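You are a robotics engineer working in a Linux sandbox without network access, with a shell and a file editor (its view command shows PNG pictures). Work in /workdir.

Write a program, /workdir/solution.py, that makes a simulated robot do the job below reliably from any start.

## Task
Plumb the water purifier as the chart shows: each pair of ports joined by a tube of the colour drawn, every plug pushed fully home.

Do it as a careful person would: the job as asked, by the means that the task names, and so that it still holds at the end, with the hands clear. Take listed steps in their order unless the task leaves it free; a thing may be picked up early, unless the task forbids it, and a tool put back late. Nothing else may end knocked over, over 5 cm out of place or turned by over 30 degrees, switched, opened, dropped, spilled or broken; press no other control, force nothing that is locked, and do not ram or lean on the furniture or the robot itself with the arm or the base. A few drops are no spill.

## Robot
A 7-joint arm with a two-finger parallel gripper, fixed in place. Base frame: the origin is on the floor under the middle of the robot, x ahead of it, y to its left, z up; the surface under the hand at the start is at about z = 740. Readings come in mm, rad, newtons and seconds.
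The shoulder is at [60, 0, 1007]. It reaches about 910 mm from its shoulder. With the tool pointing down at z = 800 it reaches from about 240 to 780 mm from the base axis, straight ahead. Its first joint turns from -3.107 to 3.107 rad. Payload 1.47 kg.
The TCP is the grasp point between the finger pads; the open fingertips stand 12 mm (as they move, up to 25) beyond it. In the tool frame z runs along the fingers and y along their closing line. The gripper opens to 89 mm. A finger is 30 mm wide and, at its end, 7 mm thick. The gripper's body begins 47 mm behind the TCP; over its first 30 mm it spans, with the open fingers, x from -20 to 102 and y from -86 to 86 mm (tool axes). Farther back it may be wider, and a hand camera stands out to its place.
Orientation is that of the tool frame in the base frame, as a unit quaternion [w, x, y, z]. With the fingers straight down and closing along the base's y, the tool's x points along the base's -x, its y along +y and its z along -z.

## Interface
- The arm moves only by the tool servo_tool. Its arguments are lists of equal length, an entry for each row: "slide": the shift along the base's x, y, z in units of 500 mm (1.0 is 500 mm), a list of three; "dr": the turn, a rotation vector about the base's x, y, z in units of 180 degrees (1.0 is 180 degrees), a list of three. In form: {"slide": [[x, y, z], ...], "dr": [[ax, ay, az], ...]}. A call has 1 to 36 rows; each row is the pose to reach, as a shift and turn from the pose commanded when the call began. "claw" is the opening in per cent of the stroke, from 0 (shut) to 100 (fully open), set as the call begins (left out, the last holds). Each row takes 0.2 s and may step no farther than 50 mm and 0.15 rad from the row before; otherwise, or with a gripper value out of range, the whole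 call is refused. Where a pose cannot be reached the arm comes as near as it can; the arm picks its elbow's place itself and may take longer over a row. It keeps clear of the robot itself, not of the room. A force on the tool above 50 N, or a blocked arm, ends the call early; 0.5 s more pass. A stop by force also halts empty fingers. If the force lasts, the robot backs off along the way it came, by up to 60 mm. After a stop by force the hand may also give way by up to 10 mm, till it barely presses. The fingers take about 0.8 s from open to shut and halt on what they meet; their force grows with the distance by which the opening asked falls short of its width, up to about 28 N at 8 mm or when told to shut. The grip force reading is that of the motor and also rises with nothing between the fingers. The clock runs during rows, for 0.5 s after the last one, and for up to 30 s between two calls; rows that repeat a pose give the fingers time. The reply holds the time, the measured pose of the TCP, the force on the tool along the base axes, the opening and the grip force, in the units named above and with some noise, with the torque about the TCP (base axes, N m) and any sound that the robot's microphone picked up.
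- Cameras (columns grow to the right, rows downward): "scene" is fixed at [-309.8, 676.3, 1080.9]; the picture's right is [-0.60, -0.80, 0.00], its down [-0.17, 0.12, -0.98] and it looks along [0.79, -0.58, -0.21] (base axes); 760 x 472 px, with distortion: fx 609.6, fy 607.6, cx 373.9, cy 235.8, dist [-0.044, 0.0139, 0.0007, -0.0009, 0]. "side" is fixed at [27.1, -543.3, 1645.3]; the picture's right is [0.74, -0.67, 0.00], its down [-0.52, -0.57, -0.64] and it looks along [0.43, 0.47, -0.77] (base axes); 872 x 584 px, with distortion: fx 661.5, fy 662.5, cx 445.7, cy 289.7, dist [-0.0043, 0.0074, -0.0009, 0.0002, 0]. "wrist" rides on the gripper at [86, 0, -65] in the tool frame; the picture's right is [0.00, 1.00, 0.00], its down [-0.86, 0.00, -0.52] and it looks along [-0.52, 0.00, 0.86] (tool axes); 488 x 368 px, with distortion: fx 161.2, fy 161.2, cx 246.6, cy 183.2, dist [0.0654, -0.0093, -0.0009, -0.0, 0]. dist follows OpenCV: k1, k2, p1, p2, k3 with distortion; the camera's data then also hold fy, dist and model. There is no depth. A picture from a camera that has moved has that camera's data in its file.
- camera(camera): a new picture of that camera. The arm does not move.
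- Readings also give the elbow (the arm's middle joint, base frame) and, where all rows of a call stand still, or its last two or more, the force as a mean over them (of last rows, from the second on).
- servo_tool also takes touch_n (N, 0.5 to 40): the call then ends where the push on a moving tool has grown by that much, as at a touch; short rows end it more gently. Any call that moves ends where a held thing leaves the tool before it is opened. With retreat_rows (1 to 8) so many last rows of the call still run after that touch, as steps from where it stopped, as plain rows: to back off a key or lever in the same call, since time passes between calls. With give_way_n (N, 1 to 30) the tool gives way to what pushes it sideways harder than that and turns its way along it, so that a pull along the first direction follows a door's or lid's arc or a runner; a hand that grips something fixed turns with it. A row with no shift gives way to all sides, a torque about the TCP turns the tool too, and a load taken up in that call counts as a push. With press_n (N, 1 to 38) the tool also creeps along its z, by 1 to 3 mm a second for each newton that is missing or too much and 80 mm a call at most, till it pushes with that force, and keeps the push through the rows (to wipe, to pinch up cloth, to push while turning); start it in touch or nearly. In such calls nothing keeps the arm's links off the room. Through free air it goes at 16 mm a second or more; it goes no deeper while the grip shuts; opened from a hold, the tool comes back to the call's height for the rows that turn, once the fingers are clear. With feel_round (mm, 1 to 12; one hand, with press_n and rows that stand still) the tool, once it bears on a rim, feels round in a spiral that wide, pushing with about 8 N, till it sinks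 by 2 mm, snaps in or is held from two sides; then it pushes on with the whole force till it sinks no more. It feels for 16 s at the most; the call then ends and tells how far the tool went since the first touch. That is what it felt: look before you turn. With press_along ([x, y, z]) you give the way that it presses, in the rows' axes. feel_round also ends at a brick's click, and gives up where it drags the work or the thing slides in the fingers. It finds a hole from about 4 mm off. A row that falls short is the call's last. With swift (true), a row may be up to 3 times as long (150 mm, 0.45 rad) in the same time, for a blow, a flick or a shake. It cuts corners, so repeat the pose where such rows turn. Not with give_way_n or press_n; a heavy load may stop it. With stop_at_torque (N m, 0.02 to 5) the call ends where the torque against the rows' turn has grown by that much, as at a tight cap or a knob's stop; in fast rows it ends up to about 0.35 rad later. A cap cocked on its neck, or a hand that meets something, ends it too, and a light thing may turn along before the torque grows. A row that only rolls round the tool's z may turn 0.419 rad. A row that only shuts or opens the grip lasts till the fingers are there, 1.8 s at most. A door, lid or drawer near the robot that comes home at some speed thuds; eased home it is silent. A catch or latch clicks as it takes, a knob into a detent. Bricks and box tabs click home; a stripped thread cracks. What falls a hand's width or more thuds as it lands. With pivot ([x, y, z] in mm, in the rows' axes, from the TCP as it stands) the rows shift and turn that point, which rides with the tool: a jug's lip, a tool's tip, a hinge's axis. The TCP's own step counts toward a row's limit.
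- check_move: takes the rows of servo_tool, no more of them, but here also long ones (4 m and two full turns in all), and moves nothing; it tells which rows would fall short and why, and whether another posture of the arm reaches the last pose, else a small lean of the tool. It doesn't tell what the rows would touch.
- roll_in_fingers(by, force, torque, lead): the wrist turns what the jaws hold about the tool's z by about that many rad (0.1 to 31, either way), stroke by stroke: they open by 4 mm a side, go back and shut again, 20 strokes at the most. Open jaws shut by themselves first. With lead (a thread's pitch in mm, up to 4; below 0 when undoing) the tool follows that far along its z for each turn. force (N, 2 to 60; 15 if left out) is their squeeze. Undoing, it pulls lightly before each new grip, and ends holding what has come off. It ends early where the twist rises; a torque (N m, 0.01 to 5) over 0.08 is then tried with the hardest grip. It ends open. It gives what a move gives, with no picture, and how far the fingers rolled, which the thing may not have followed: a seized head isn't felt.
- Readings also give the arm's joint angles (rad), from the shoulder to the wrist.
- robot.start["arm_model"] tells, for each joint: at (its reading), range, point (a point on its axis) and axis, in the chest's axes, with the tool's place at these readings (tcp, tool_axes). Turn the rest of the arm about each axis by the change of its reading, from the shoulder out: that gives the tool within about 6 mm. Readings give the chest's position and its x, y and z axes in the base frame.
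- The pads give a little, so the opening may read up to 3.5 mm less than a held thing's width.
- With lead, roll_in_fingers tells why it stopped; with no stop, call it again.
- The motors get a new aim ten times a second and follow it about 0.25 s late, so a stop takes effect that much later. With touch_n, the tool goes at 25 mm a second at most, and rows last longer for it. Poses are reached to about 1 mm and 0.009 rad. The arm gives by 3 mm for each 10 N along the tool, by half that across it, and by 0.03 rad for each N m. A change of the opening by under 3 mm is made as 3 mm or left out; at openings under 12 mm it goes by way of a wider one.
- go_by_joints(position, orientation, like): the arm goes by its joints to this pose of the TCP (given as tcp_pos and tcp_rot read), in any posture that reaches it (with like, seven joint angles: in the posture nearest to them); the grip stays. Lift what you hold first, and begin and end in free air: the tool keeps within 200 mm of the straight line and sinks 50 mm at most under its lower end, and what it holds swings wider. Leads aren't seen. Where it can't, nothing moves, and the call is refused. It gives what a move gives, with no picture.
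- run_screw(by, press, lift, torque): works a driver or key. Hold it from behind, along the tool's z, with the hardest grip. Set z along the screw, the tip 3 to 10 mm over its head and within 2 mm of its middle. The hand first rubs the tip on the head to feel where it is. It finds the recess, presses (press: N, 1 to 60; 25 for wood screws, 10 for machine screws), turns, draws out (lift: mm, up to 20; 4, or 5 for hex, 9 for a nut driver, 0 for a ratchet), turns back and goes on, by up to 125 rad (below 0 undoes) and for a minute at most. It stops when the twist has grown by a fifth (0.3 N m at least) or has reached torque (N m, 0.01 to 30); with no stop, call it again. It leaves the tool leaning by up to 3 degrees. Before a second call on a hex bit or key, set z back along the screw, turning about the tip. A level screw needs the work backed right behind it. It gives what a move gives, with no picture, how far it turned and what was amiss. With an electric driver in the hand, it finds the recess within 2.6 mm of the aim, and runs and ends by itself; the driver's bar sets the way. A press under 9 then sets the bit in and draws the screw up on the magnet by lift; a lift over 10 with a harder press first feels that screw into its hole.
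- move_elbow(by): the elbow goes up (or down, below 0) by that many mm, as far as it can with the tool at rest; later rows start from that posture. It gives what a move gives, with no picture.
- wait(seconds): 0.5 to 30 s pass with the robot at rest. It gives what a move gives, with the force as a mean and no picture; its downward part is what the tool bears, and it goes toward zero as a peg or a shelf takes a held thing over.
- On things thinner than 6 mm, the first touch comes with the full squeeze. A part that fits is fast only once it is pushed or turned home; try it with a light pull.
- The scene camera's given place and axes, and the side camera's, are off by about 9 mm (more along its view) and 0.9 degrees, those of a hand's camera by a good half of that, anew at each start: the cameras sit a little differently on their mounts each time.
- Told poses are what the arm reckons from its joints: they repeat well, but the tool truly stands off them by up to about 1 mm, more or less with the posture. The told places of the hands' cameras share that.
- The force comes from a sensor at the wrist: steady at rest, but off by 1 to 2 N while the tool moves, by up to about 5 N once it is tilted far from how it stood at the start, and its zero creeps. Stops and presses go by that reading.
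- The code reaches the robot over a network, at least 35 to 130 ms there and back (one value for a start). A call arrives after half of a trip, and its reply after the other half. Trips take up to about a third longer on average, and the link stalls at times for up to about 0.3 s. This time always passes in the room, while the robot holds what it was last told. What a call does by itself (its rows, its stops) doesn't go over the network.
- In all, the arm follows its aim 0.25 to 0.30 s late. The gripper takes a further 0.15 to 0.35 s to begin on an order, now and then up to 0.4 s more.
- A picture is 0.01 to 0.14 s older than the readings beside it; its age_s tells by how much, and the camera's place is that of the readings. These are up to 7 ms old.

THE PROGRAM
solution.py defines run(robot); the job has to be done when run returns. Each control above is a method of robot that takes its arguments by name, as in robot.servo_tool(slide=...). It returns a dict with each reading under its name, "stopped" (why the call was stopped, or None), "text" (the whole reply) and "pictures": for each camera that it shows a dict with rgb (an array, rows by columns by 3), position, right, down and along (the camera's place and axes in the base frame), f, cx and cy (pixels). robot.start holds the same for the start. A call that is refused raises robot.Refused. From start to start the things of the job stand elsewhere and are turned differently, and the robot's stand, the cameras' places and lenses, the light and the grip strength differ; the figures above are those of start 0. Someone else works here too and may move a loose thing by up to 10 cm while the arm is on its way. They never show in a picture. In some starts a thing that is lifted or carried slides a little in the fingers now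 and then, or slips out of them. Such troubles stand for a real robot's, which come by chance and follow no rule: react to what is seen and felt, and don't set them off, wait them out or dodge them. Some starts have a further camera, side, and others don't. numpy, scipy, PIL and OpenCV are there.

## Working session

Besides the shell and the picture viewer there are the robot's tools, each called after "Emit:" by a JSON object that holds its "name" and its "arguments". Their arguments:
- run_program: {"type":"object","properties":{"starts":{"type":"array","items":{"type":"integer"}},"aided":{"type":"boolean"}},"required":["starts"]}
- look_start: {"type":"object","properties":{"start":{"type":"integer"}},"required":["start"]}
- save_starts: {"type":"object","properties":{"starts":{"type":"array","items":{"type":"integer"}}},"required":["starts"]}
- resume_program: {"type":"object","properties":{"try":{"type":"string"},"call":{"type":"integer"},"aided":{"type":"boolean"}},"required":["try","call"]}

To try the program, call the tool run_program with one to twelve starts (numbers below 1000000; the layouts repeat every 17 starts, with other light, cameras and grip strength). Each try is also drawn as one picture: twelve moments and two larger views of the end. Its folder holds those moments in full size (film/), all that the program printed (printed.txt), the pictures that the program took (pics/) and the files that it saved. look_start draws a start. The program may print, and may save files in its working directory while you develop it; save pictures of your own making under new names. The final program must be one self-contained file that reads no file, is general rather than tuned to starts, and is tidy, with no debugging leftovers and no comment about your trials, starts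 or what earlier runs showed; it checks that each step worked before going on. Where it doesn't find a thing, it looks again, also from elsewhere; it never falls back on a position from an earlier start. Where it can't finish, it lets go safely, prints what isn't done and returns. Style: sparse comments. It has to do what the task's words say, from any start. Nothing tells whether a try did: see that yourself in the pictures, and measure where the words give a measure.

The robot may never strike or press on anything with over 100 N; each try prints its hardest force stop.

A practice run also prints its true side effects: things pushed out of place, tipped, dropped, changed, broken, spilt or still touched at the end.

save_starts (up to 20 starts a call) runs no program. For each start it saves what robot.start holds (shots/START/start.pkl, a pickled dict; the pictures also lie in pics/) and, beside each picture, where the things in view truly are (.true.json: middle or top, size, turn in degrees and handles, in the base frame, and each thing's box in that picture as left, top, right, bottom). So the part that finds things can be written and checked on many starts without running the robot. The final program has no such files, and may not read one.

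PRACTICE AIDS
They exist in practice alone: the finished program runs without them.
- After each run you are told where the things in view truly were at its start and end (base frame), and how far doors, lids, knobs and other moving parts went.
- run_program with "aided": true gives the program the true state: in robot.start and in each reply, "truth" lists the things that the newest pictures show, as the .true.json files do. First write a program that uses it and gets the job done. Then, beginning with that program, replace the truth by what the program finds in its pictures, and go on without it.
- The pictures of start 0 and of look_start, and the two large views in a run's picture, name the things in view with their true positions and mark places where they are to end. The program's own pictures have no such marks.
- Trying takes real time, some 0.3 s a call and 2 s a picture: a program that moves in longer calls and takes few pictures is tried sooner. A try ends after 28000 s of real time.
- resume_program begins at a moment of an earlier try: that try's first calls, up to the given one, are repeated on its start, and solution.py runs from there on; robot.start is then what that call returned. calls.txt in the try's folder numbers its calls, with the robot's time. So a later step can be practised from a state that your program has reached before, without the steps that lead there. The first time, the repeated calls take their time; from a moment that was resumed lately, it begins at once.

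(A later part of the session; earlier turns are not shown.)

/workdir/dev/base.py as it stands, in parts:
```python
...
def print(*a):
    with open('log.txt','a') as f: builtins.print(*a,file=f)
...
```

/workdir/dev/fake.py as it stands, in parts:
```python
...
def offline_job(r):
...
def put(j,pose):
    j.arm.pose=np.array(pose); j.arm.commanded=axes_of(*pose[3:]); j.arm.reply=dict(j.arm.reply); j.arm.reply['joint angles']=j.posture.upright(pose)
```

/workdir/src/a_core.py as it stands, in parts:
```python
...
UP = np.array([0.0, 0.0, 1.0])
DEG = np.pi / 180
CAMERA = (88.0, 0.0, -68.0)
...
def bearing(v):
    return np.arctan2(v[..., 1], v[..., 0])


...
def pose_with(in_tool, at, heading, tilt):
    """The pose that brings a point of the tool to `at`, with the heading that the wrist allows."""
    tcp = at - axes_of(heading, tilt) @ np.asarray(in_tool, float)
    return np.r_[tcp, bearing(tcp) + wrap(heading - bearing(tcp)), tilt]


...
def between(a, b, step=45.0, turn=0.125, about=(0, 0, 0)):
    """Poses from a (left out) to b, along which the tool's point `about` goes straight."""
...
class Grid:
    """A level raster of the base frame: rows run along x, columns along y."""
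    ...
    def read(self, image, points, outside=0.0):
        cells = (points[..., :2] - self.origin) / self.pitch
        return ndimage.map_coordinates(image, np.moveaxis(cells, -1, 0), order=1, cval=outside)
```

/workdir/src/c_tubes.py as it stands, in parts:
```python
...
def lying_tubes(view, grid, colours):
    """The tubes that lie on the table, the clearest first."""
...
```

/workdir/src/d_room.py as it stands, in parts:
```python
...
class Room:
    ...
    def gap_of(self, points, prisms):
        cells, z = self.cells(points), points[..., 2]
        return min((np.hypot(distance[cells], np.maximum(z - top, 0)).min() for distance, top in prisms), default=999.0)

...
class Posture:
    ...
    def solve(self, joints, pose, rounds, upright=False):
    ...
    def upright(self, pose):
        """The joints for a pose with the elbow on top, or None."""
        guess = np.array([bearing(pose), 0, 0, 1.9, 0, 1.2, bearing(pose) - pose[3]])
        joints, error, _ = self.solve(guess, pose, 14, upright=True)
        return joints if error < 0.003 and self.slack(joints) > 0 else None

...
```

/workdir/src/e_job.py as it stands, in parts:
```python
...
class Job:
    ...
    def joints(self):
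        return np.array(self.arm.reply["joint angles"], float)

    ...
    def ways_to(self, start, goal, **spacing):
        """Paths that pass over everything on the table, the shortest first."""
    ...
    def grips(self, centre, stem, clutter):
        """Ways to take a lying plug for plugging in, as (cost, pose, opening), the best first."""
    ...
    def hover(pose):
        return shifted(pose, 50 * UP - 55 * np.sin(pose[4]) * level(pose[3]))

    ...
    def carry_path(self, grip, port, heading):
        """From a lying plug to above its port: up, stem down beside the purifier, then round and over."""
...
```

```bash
        centres = self.arm.tcp + (grip + shifts[:, None] * HELD_STEM) @ axes.T
        match = plug_match(view, colour, centres, np.tile(axes @ HELD_STEM, (len(shifts), 1)))
        return shifts[np.argmax(match - 0.001 * shifts ** 2)] if match.max() > 0.5 else 0.0

    def seat(self, colour, port, grip):
        """Puts the held plug into the port as far as its first stop; says whether it snapped home too."""
        arm, heading = self.arm, self.arm.pose[3]
        tip = grip + (TO_TIP + self.slid(colour, grip)) * HELD_STEM
        for offset in (0, 4, -4, 8, -8):
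            aim = pose_with(tip, port + offset * level(heading), heading, UPRIGHT)
            self.go(arm.route(shifted(aim, 5 * UP)))
            arm.follow(arm.route(shifted(aim, -6 * UP), step=2), touch_n=4)
            arm.rest(4, press_n=20, press_along=DOWN, feel_round=5)
            snapped = "snap" in arm.reply["text"]
            depth = port[2] - (arm.tcp + arm.axes @ tip)[2]
            arm.rest(4, press_n=2, press_along=DOWN)
            if snapped or depth > 7.5:
                return snapped
            self.go(arm.route(shifted(arm.pose, (depth + 8) * UP)))
            tip = grip + (TO_TIP + self.slid(colour, grip)) * HELD_STEM
        raise Setback("the plug did not go in")

    def push_home(self, port):
        """Closes round the tube and pushes on the plug's shoulder until the plug snaps home."""
        arm, heading = self.arm, self.arm.pose[3]
        for _ in range(3):
            arm.rest(1, claw=claw_for(26))
            arm.sync()
            start = pose_with(PUSHER, port + (SLEEVE + 9) * UP, heading, PUSH_TILT)
            arm.move(shifted(arm.pose, 3 * UP), start)
            arm.move(start, claw=0)
            if arm.width < 2.5:
                raise Setback("the plug is not in its port")
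            if arm.width > 9:
                continue
            arm.rest(14, press_n=38, press_along=DOWN, give_way_n=1)
            snapped = "snap" in arm.reply["text"]
            for _ in range(4):
                if snapped or arm.force[2] > 46 or arm.force[2] < 20:
                    break
                arm.follow([shifted(arm.pose, np.r_[0.1 * arm.force[:2], -1.3])] * 3)
                snapped = "snap" in arm.reply["text"]
            arm.rest(5, press_n=3, press_along=DOWN, give_way_n=1)
            shoulder = (arm.tcp + arm.axes @ PUSHER - port)[2]
            if snapped or shoulder < SLEEVE + 3.2:
                return
        raise Setback("a plug did not snap home")

    def let_go(self):
        arm = self.arm
        arm.rest(1, claw=claw_for(30))
        arm.sync()
        arm.move(shifted(arm.pose, 22 * UP + 32 * level(arm.pose[3])))

    def first_plug(self, tube, link, plan):
        _, centre, stem, pose, opening, heading = plan
        port = self.ports[link[1]]
        self.misses.append(centre)
        self.travel(self.hover(pose), claw=claw_for(opening))
        found, way = self.find_again(tube.colour, centre, stem)
        grip = pose_with(TABLE_GRIP, found, pose[3] + wrap(bearing(way) - bearing(stem)), SLANT)
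        grip[3] = pose[3] + wrap(grip[3] - pose[3])
        self.close_on(grip, opening, 11, 16.5)
        legs = self.carry_path(grip, port, heading)
        self.go(sum(legs, []))
        try:
            snapped = self.seat(tube.colour, port, TABLE_GRIP)
        except Setback:
            if self.arm.width > 2.5:
                self.arm.follow(self.arm.route(legs[-1][-1]) + sum(legs, [])[::-1] + [shifted(grip, 6 * UP)])
            raise
        self.misses.pop()
        return snapped

    # The second plug

    def find_free_end(self, colour, port, heading):
        for shift, turn in ((0, 0), (0, 180), (60, 90)):
            spot = port - (105 - shift) * level(heading + turn * DEG) + 310 * UP
            self.travel(pose_with(CAMERA, spot, heading, 10 * DEG), claw=100)
            self.straighten()
            view = self.look()
            centre, stem, value = standing_tube(view, colour, port)
            if value > 1.3:
                return view, centre, stem
        raise Setback("the tube's free end was not found")

    def arch_path(self, grip, first, second, heading):
        """Swings the held plug round the first port and over, stem down, to above the second."""
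        start = point_of(grip, AIR_GRIP)
        swing = wrap(bearing(second - first) - bearing(start - first))
        count = int(max(12, np.hypot(heading - grip[3], UPRIGHT - grip[4]) / 0.11, abs(swing) / 0.1))
        path = []
        for u in np.arange(1, count + 1) / count:
            radius = span(start - first) + (span(second - first) - span(start - first)) * u
            at = first + radius * level(bearing(start - first) + swing * u)
            at[2] = start[2] + (second[2] + 100 - start[2]) * u + 45 * np.sin(np.pi * u)
            angles = grip[3:] + (np.array([heading, UPRIGHT]) - grip[3:]) * u
            path.append(np.r_[at - axes_of(*angles) @ AIR_GRIP, angles])
        return path + between(path[-1], shifted(path[-1], (TO_TIP + 14 - 100) * UP), step=20)

    def plan_arch(self, grip, first, second, lead):
        """The path to the second port that twists the tube least and keeps clear of the others."""
        untwisted = grip[3] + 2 * wrap(bearing(second - first) - bearing(point_of(grip, AIR_GRIP) - first))
        options = []
        for heading in bearing(second) + np.arange(-165, 166, 15) * DEG:
            over_own = max(0, np.cos(heading - bearing(first - second)) - 0.1)
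            options.append((8 * (heading - untwisted) ** 2 + 60 * over_own + self.crowding(second, heading, AIR_GRIP), heading))
        for cost, heading in sorted(options)[:8]:
            path = self.arch_path(grip, first, second, heading)
            if cost < 500 and self.room.gap(path, hand_points(14)) > 4 and self.slack(lead + path) > 0:
                return path
        raise Setback("no way to bend the tube to its second port")

    def second_plug(self, link, heading):
        arm, colour = self.arm, COLOURS.index(link[0])
        first, second = self.ports[link[1]], self.ports[link[2]]
        _, centre, stem = self.find_free_end(colour, first, heading)
        views = []
        for ahead, above, tilt in ((-80, 195, 48), (25, 172, 28)):
            pose = pose_with(CAMERA, centre + ahead * level(bearing(stem)) + above * UP, bearing(stem), tilt * DEG)
            if views:
                pose[3] = arm.pose[3] + wrap(pose[3] - arm.pose[3])
                self.go(arm.route(pose))
            else:
                self.travel(pose)
            views.append(self.look(0.8))
            centre, stem, clarity = hanging_plug(views, colour, first, centre, stem)
            if clarity < 0.6:
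                raise Setback("the free plug was not seen clearly")
        grip = pose_with(AIR_GRIP, centre, bearing(stem), SLANT + np.arcsin(stem[2]))
        grip[3] = arm.pose[3] + wrap(grip[3] - arm.pose[3])
        lead = arm.route(shifted(grip, 25 * axes_of(*grip[3:]) @ HELD_DEPTH), grip, step=25)
        if self.room.gap([grip], hand_points(60)) < 4:
            raise Setback("the free plug hangs too near to something")
        path = self.plan_arch(grip, first, second, lead)
        self.go(lead, claw=claw_for(60))
        arm.rest(1, claw=0)
        if not 11 < arm.width < 16.5:
            raise Setback(f"the fingers closed to {arm.width:.0f} mm")
        self.go(path)
        try:
            return self.seat(colour, second, AIR_GRIP)
        except Setback:
            if arm.width > 2.5:
                arm.follow(arm.route(path[-1]) + path[::-1] + [grip])
            raise

    # The whole job

    def recover(self, setback):
        print("retrying:", setback)
        self.arm.sync()
        self.arm.rest(1, claw=claw_for(max(32, self.arm.width)))
        self.arm.move(shifted(self.arm.pose, 25 * axes_of(*self.arm.pose[3:]) @ HELD_DEPTH))
        self.rise()

    def plumb(self, tube, link, plan):
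        first, second = self.ports[link[1]], self.ports[link[2]]
        if not self.first_plug(tube, link, plan):
            self.push_home(first)
        self.let_go()
        for _ in range(4):
            try:
                if not self.second_plug(link, plan[-1]):
                    self.push_home(second)
                self.let_go()
                break
            except Setback as setback:
                self.recover(setback)
        self.todo.remove(link)
        self.room.add_arch(first, second)

    def work(self):
        fruitless = 0
        while self.todo and fruitless < 10:
            sides = [self.side_of(self.ports[link[1]]) for link in self.todo]
            side = sides[0] if fruitless < 5 else -sides[0]
            try:
                tubes = self.view_side(side, fruitless // 2)
                choice = self.choose(tubes)
                fruitless += 1
                if choice and choice[2]:
                    self.plumb(*choice)
                    fruitless = 0
                elif choice:
                    self.lay_out(choice[0], [tube for tube in tubes if tube is not choice[0]])
            except Setback as setback:
                fruitless += 1
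                self.recover(setback)
        self.rise()
        for link in self.todo:
            print("not done:", *link)


def run(robot):
    Job(robot).work()
E
python3 - <<'E'
s=open('/workdir/src/a_core.py').read()
s=s.replace('''    def look(self):
        picture''','''    def repose(self, joints):
        """Takes another posture at the same pose."""
        turn = np.roll(Rotation.from_matrix(axes_of(*self.pose[3:])).as_quat(), 1)
        try:
            self.reply = self.robot.go_by_joints(position=self.pose[:3].tolist(), orientation=turn.tolist(),
                                                 like=joints.tolist())
        except self.robot.Refused:
            self.reply = self.robot.move_elbow(by=150)
        self.sync()

    def look(self):
        picture''')
open('/workdir/src/a_core.py','w').write(s)
E
cat > dev/fake.py <<'E'
# offline stand-in for the robot: kinematics only, to exercise the planner
exec(open('/workdir/dev/lib.py').read())
import time
def offline_job(r):
    L=views_of(r); s=int(r.split('start')[1])%17; start=pickle.load(open(f'/workdir/shots/{s}/start.pkl','rb'))
    class R:
        Refused=KeyError
        def check_move(s,**k): return dict(text='ok')
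    R.start=start
    j=Job.__new__(Job); j.robot=R(); j.arm=Arm(j.robot); j.posture=Posture(start)
    S=[l for l in L if l['tag']=='survey']
    if os.path.exists(r+'/ports.pkl'): ports,mount=pickle.load(open(r+'/ports.pkl','rb'))[:2]
    V=[view_of(l,mount) for l in S]; j.ports=ports; j.arm.mount=mount
    j.room,j.palette=Room(ports),Palette(V,ports)
    for v in V: v.maps=j.palette.maps(v,0.3); j.room.take_in(v)
    j.height=j.room.centre[2]+165; j.todo=list(LINKS); j.misses=[]
    return j,L,V
def put(j,pose):
    j.arm.pose=np.array(pose); j.arm.commanded=axes_of(*pose[3:]); j.arm.reply=dict(j.arm.reply); j.arm.reply['joint angles']=j.posture.upright(pose)
E
cat > tmp/t.py <<'E'
exec(open('dev/fake.py').read())
ims=[]
for r in sorted(glob.glob('runs/016_*')):
    t0=time.time(); j,L,V=offline_job(r); c=j.room.centre; print(r,round(time.time()-t0,1))
    for v,side in ((V[-5],1),(V[-1],-1)):
        spot=c+30*j.room.ahead+side*345*j.room.left
        for n in (0,50,100):
            p=pose_with(CAMERA,spot-n*level(bearing(spot))+250*UP,bearing(j.room.left*-side),7*DEG)
            if j.posture.upright(p) is not None: break
        put(j,p)
        T=lying_tubes(v,Grid(c+[30,side*370,-60],300,190,1.5),range(4))
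        while T:
            t0=time.time(); tube,link,plan=j.choose(T); T.remove(tube)
            msg='LAYOUT' if plan is None else 'cost %.0f at %s head %.0f open %d ins %.0f'%(plan[0],plan[1][:2].round(),plan[3][3]/DEG,plan[4],plan[5]/DEG)
            if plan is None:
                def stop(*a,**k): raise KeyError
                j.travel=stop; pl=j.plan_lay_down
                def spy(*a):
                    global last; last=(a[0],a[2],pl(*a)); return last[2]
                j.plan_lay_down=spy
                try: j.lay_out(tube,T)
                except KeyError: msg+=' %s back %d -> %s'%(last[0].round(1),last[1],last[2][-1].round(1))
                except Setback as e: msg+=' FAIL'
                j.plan_lay_down=pl
            print('  ',link[:2],msg,'%.1fs'%(time.time()-t0)); j.todo.remove(link); j.room.add_arch(j.ports[link[1]],j.ports[link[2]])
    R=j.room; im=np.zeros(R.grid.shape+(3,)); im[R.margin>0]=(120,110,40)
    for d,top in R.board+R.chart: im[d==0]=(top-740)/1.5+60
    ims.append(im[::-1,::-1][::2,::2])
save('tmp/a.png',tile(ims,3))
E
python3 tmp/t.py
```

```text
runs/016_start18 0.8
   ('white', 'CARBON OUT') cost 7 at [259. 481.] head 180 open 30 ins -94 1.8s
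   ('red', 'SEDIMENT IN') LAYOUT [545.7 433.5 766.    0.6   0. ] back 60 -> [456.3 460.  766.8   0.2   0. ] 12.7s
   ('blue', 'TASTE OUT') LAYOUT [372.3 566.3 766.    2.9   0. ] back 15 -> [340.  470.7 766.8   2.9   0. ] 12.9s
   ('white', 'MEMBRANE IN') cost 5 at [528. 358.] head -23 open 27 ins -94 0.2s
   ('blue', 'MEMBRANE OUT') cost 0 at [ 640. -211.] head 34 open 30 ins 86 1.7s
   ('black', 'DRAIN') cost 12 at [ 326. -245.] head -181 open 30 ins 71 1.5s
   ('white', 'SEDIMENT OUT') LAYOUT [ 542.9 -153.9  766.    -0.     0. ] back 15 -> [ 540.  -209.3  766.8    0.3    0. ] 0.4s
   ('black', 'WASTE') cost 26 at [ 316. -305.] head -173 open 30 ins 281 0.2s
runs/016_start20 0.8
   ('white', 'CARBON OUT') cost 12 at [376. 322.] head 183 open 31 ins -88 1.4s
   ('red', 'SEDIMENT IN') cost 14 at [363. 227.] head 186 open 27 ins -88 0.5s
   ('white', 'MEMBRANE IN') LAYOUT [432.7 242.6 766.2   3.    0. ] back 15 -> [420.  354.6 767.    2.7   0. ] 1.4s
   ('blue', 'TASTE OUT') LAYOUT [461.7 395.6 766.2   3.2   0. ] back 15 -> [420.  354.6 767.    2.8   0. ] 1.8s
   ('black', 'DRAIN') LAYOUT [ 489.  -436.   766.2   -3.1    0. ] back 15 -> [ 380.  -405.4  767.    -3.1    0. ] 4.4s
   ('black', 'WASTE') LAYOUT [ 350.1 -500.7  766.2   -3.     0. ] back 15 -> [ 380.  -405.4  767.    -3.     0. ] 3.5s
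   ('white', 'SEDIMENT OUT') LAYOUT [ 413.6 -337.1  766.2   -3.     0. ] back 15 -> [ 380.  -405.4  767.    -3.     0. ] 2.2s
   ('blue', 'MEMBRANE OUT') LAYOUT [ 487.4 -358.9  766.2   -3.1    0. ] back 15 -> [ 420.  -405.4  767.    -2.8    0. ] 1.4s
runs/016_start26 0.6
   ('white', 'CARBON OUT') LAYOUT [478.4 271.8 765.6   3.3   0. ] back 15 -> [420.  482.  766.4   1.9   0. ] 2.9s
   ('white', 'MEMBRANE IN') LAYOUT [616.8 325.7 765.6   2.1   0. ] back 60 -> [502.5 347.3 766.4   2.8   0. ] 2.3s
   ('red', 'SEDIMENT IN') LAYOUT [687.3 242.1 765.6   0.4   0. ] back 110 -> [528.8 308.7 766.4  -0.3   0. ] 9.0s
   ('blue', 'TASTE OUT') LAYOUT [477.8 415.6 765.6   2.8   0. ] back 15 -> [460.  322.  766.4   2.8   0. ] 1.4s
   ('black', 'DRAIN') LAYOUT [ 388.5 -398.4  765.6   -3.2    0. ] back 15 -> [ 460.  -478.   766.4   -2.5    0. ] 5.6s
   ('black', 'WASTE') LAYOUT FAIL 43.0s
   ('white', 'SEDIMENT OUT') LAYOUT [ 498.1 -314.7  765.6   -3.1    0. ] back 60 -> [ 412.4 -433.6  766.4   -1.4    0. ] 3.0s
   ('blue', 'MEMBRANE OUT') LAYOUT [ 482.3 -376.2  765.6   -3.1    0. ] back 15 -> [ 420.  -398.   766.4   -2.7    0. ] 2.1s
runs/016_start29 0.6
   ('red', 'SEDIMENT IN') LAYOUT [404.2 346.6 765.9   3.2   0. ] back 15 -> [420.  530.1 766.7   2.5   0. ] 2.9s
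   ('white', 'CARBON OUT') LAYOUT FAIL 2.2s
   ('white', 'MEMBRANE IN') LAYOUT [378.2 411.4 765.9   3.3   0. ] back 15 -> [420.  490.1 766.7   2.6   0. ] 2.7s
   ('blue', 'TASTE OUT') LAYOUT FAIL 40.6s
   ('blue', 'MEMBRANE OUT') cost 11 at [ 651. -196.] head 72 open 27 ins 94 0.3s
   ('white', 'SEDIMENT OUT') LAYOUT [ 559.7 -281.3  765.9    1.5    0. ] back 60 -> [ 655.4 -275.7  766.7    0.1    0. ] 0.2s
   ('black', 'DRAIN') cost 18 at [ 417. -322.] head -169 open 27 ins 274 2.6s
   ('black', 'WASTE') cost 41 at [ 492. -265.] head -150 open 31 ins 289 1.6s
runs/016_start31 0.6
   ('red', 'SEDIMENT IN') LAYOUT [650.2 314.3 766.1   0.    0. ] back 145 -> [530.  489.8 766.9   0.    0. ] 9.1s
   ('white', 'CARBON OUT') LAYOUT [415.1 329.5 766.1   3.2   0. ] back 15 -> [420.  372.2 766.9   2.9   0. ] 9.5s
   ('white', 'MEMBRANE IN') LAYOUT FAIL 0.7s
   ('blue', 'TASTE OUT') LAYOUT [455.3 439.6 766.1   2.9   0. ] back 15 -> [460.  452.2 766.9   2.6   0. ] 1.9s
   ('black', 'DRAIN') cost 8 at [ 400. -329.] head -171 open 27 ins 94 3.3s
   ('white', 'SEDIMENT OUT') cost 7 at [ 387. -232.] head -180 open 21 ins 94 2.8s
   ('black', 'WASTE') LAYOUT [ 549.6 -302.2  766.1   -3.4    0. ] back 15 -> [ 460.  -387.8  766.9   -2.7    0. ] 3.0s
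   ('blue', 'MEMBRANE OUT') LAYOUT [ 481.3 -278.3  766.1   -3.     0. ] back 15 -> [ 460.  -347.8  766.9   -2.6    0. ] 1.7s
runs/016_start32 0.6
   ('white', 'CARBON OUT') cost 9 at [337. 352.] head 178 open 30 ins -92 3.5s
   ('red', 'SEDIMENT IN') cost 9 at [407. 329.] head 175 open 30 ins -92 3.1s
   ('white', 'MEMBRANE IN') LAYOUT [469.1 386.3 766.6   3.    0. ] back 15 -> [460.  392.8 767.4   2.7   0. ] 2.6s
   ('blue', 'TASTE OUT') LAYOUT [400.1 484.9 766.6   3.    0. ] back 15 -> [420.  432.8 767.4   2.7   0. ] 1.4s
   ('white', 'SEDIMENT OUT') cost 16 at [ 584. -230.] head 18 open 31 ins 88 1.8s
   ('black', 'DRAIN') cost 20 at [ 371. -311.] head -190 open 27 ins 268 4.1s
   ('black', 'WASTE') cost 17 at [ 451. -397.] head -149 open 31 ins 73 3.4s
   ('blue', 'MEMBRANE OUT') LAYOUT [ 511.8 -265.1  766.6   -3.3    0. ] back 15 -> [ 420.  -367.2  767.4   -3.     0. ] 2.0s
```

View /workdir/tmp/a.png

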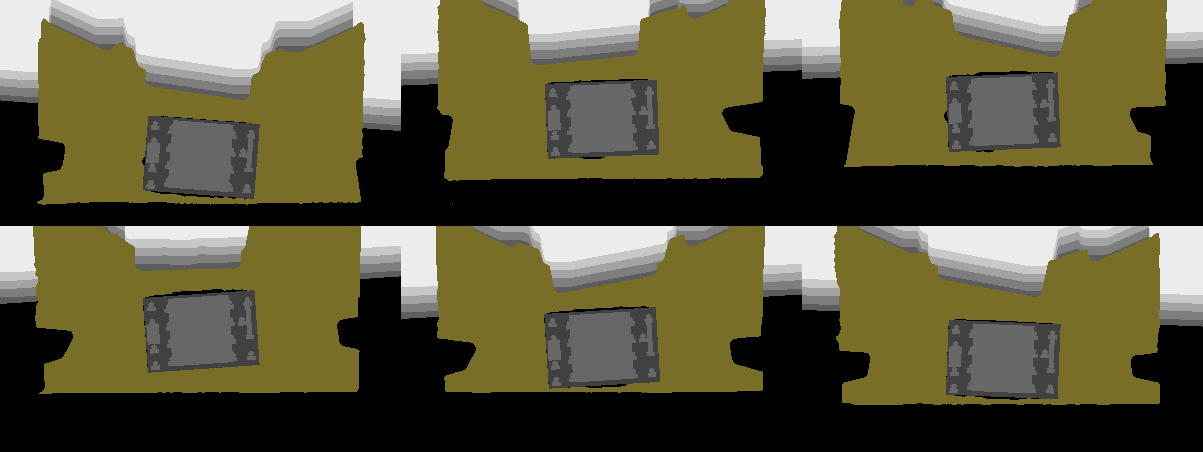

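```bash
cd /workdir
cat > tmp/t.py <<'E'
exec(open('dev/fake.py').read())
def why(self,joints,poses,room):
    for n,pose in enumerate(poses):
        before=joints; joints,error,points=self.solve(joints,pose,3)
        forearm = points[5] + np.linspace(0, 1, 4)[:, None] * (points[3] - points[5])
        reach=np.linalg.norm(points[1]-points[5])
        t=dict(lim=min(np.min(joints - self.limits[:, 0]), np.min(self.limits[:, 1] - joints))-.08,j4=2.9-joints[3],reach=(638-reach)/100,step=0.6 - np.abs(joints - before).max(),err=1-error/.01,gap=(room.gap_of(forearm, room.board + room.chart) - 65) / 30,low=(forearm[:, 2].min() - room.table - 70) / 30)
        k=min(t,key=t.get)
        if t[k]<0: return f'{k} at {n}/{len(poses)} pose {pose.round(1)} q {joints}'
    return 'ok'
for r in ['runs/016_start20','runs/016_start26']:
    j,L,V=offline_job(r); c=j.room.centre
    for v,side in ((V[-1],-1),):
        spot=c+30*j.room.ahead+side*345*j.room.left
        p=pose_with(CAMERA,spot+250*UP,bearing(j.room.left*-side),7*DEG); put(j,p); print(p,j.joints())
        T=lying_tubes(v,Grid(c+[30,side*370,-60],300,190,1.5),range(4))
        for t in T:
          for ce,st in zip(t.plugs,t.stems):
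            g=j.grips(ce,st,[])
            if not g: print(ce,'no grip'); continue
            pose=g[0][1]; legs=j.carry_path(pose,j.ports['DRAIN'],np.pi/2)
            W=list(j.ways_to(j.arm.pose,j.hover(pose),step=70,turn=0.22))
            print(ce[:2].round(),round(pose[3]/DEG),'upright',j.posture.upright(pose) is not None,len(W),why(j.posture,j.joints(),W[0]+between(W[0][-1],pose)+sum(legs,[]),j.room) if W else '')
E
python3 tmp/t.py
```

```text
[ 574.41 -468.03  978.79    1.61    0.12] nan
[ 659. -315.] 4 upright True 4 ok
[ 426. -336.] -174 upright True 4 ok
[ 733. -358.] 1 upright True 4 ok
[ 499. -359.] -180 upright False 4 ok
[ 735. -423.] 4 upright True 4 ok
[ 501. -435.] -176 upright False 4 ok
[ 595. -474.] 6 upright True 4 ok
[ 362. -500.] -174 upright True 4 ok
[ 603.56 -460.47  978.18    1.61    0.12] nan
[ 700. -316.] -2 upright True 4 ok
[ 466. -315.] -190 upright False 4 ok
[ 728. -365.] 2 upright True 4 ok
[ 494. -376.] -178 upright False 4 ok
[ 400. -399.] -183 upright True 4 ok
[ 634. -413.] -3 upright True 4 ok
[ 700. -479.] 17 upright False 4 ok
[ 475. -543.] -160 upright False 4 ok/workdir/src/d_room.py:75: RuntimeWarning: invalid value encountered in cast
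  cells = np.rint((points[..., :2] - self.grid.origin) / self.grid.pitch).astype(int)
```

```bash
cd /workdir && ls -la . src dev tmp | head -100 && wc -l src/*.py
```

```text
.:
total 64
drwxr-xr-x  9 agent agent  4096 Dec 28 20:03 .
drwxr-xr-x 22 root  root   4096 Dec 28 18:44 ..
drwxr-xr-x  2 agent agent  4096 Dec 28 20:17 dev
drwxr-xr-x  2 agent agent  4096 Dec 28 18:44 pics
drwxr-xr-x 23 agent agent  4096 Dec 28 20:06 runs
drwxr-xr-x 19 agent agent  4096 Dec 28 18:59 shots
-rw-r--r--  1 agent agent 17028 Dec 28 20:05 solution.py
drwxr-xr-x  2 agent agent  4096 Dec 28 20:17 src
drwxr-xr-x  3 agent agent  4096 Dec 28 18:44 start0
drwxr-xr-x  2 agent agent  4096 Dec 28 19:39 tmp

dev:
total 52
drwxr-xr-x 2 agent agent 4096 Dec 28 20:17 .
drwxr-xr-x 9 agent agent 4096 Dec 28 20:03 ..
-rw-r--r-- 1 agent agent 6413 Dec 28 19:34 base.py
-rw-r--r-- 1 agent agent 1714 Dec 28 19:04 cam.py
-rw-r--r-- 1 agent agent 1927 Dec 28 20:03 dbg.py
-rw-r--r-- 1 agent agent  742 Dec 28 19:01 e1.py
-rw-r--r-- 1 agent agent  865 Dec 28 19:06 e2.py
-rw-r--r-- 1 agent agent  801 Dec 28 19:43 e3.py
-rw-r--r-- 1 agent agent  567 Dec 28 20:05 e4.py
-rw-r--r-- 1 agent agent 1024 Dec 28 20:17 fake.py
-rw-r--r-- 1 agent agent 1440 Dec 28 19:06 kin.py
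-rw-r--r-- 1 agent agent 1324 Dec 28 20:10 lib.py

src:
total 80
drwxr-xr-x 2 agent agent  4096 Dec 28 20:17 .
drwxr-xr-x 9 agent agent  4096 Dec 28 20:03 ..
-rw-r--r-- 1 agent agent  9357 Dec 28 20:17 a_core.py
-rw-r--r-- 1 agent agent  5648 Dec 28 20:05 b_ports.py
-rw-r--r-- 1 agent agent 13454 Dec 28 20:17 c_tubes.py
-rw-r--r-- 1 agent agent  8026 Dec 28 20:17 d_room.py
-rw-r--r-- 1 agent agent 24904 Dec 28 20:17 e_job.py

tmp:
total 20720
drwxr-xr-x 2 agent agent    4096 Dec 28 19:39 .
drwxr-xr-x 9 agent agent    4096 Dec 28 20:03 ..
-rw-r--r-- 1 agent agent   35141 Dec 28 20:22 a.png
-rw-r--r-- 1 agent agent  672686 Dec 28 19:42 b.png
-rw-r--r-- 1 agent agent     614 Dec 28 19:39 last.sh
-rw-r--r-- 1 agent agent 3367228 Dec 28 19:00 m_scene_0.png
-rw-r--r-- 1 agent agent 2812884 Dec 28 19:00 m_scene_12.png
-rw-r--r-- 1 agent agent 3205173 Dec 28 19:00 m_scene_6.png
-rw-r--r-- 1 agent agent 3453631 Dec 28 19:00 m_side_0.png
-rw-r--r-- 1 agent agent 2770366 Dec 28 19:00 m_side_12.png
-rw-r--r-- 1 agent agent 3513443 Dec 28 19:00 m_side_6.png
-rw-r--r-- 1 agent agent     592 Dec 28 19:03 mm.py
-rw-r--r-- 1 agent agent     722 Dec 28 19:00 mont.py
-rw-r--r-- 1 agent agent    1586 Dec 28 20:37 t.py
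-rw-r--r-- 1 agent agent  612248 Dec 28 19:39 z.png
-rw-r--r-- 1 agent agent     214 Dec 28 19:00 z.py
-rw-r--r-- 1 agent agent  385509 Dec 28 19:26 z1.png
-rw-r--r-- 1 agent agent  335421 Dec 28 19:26 z2.png
  237 src/a_core.py
  124 src/b_ports.py
  256 src/c_tubes.py
  146 src/d_room.py
  489 src/e_job.py
 1252 total
```

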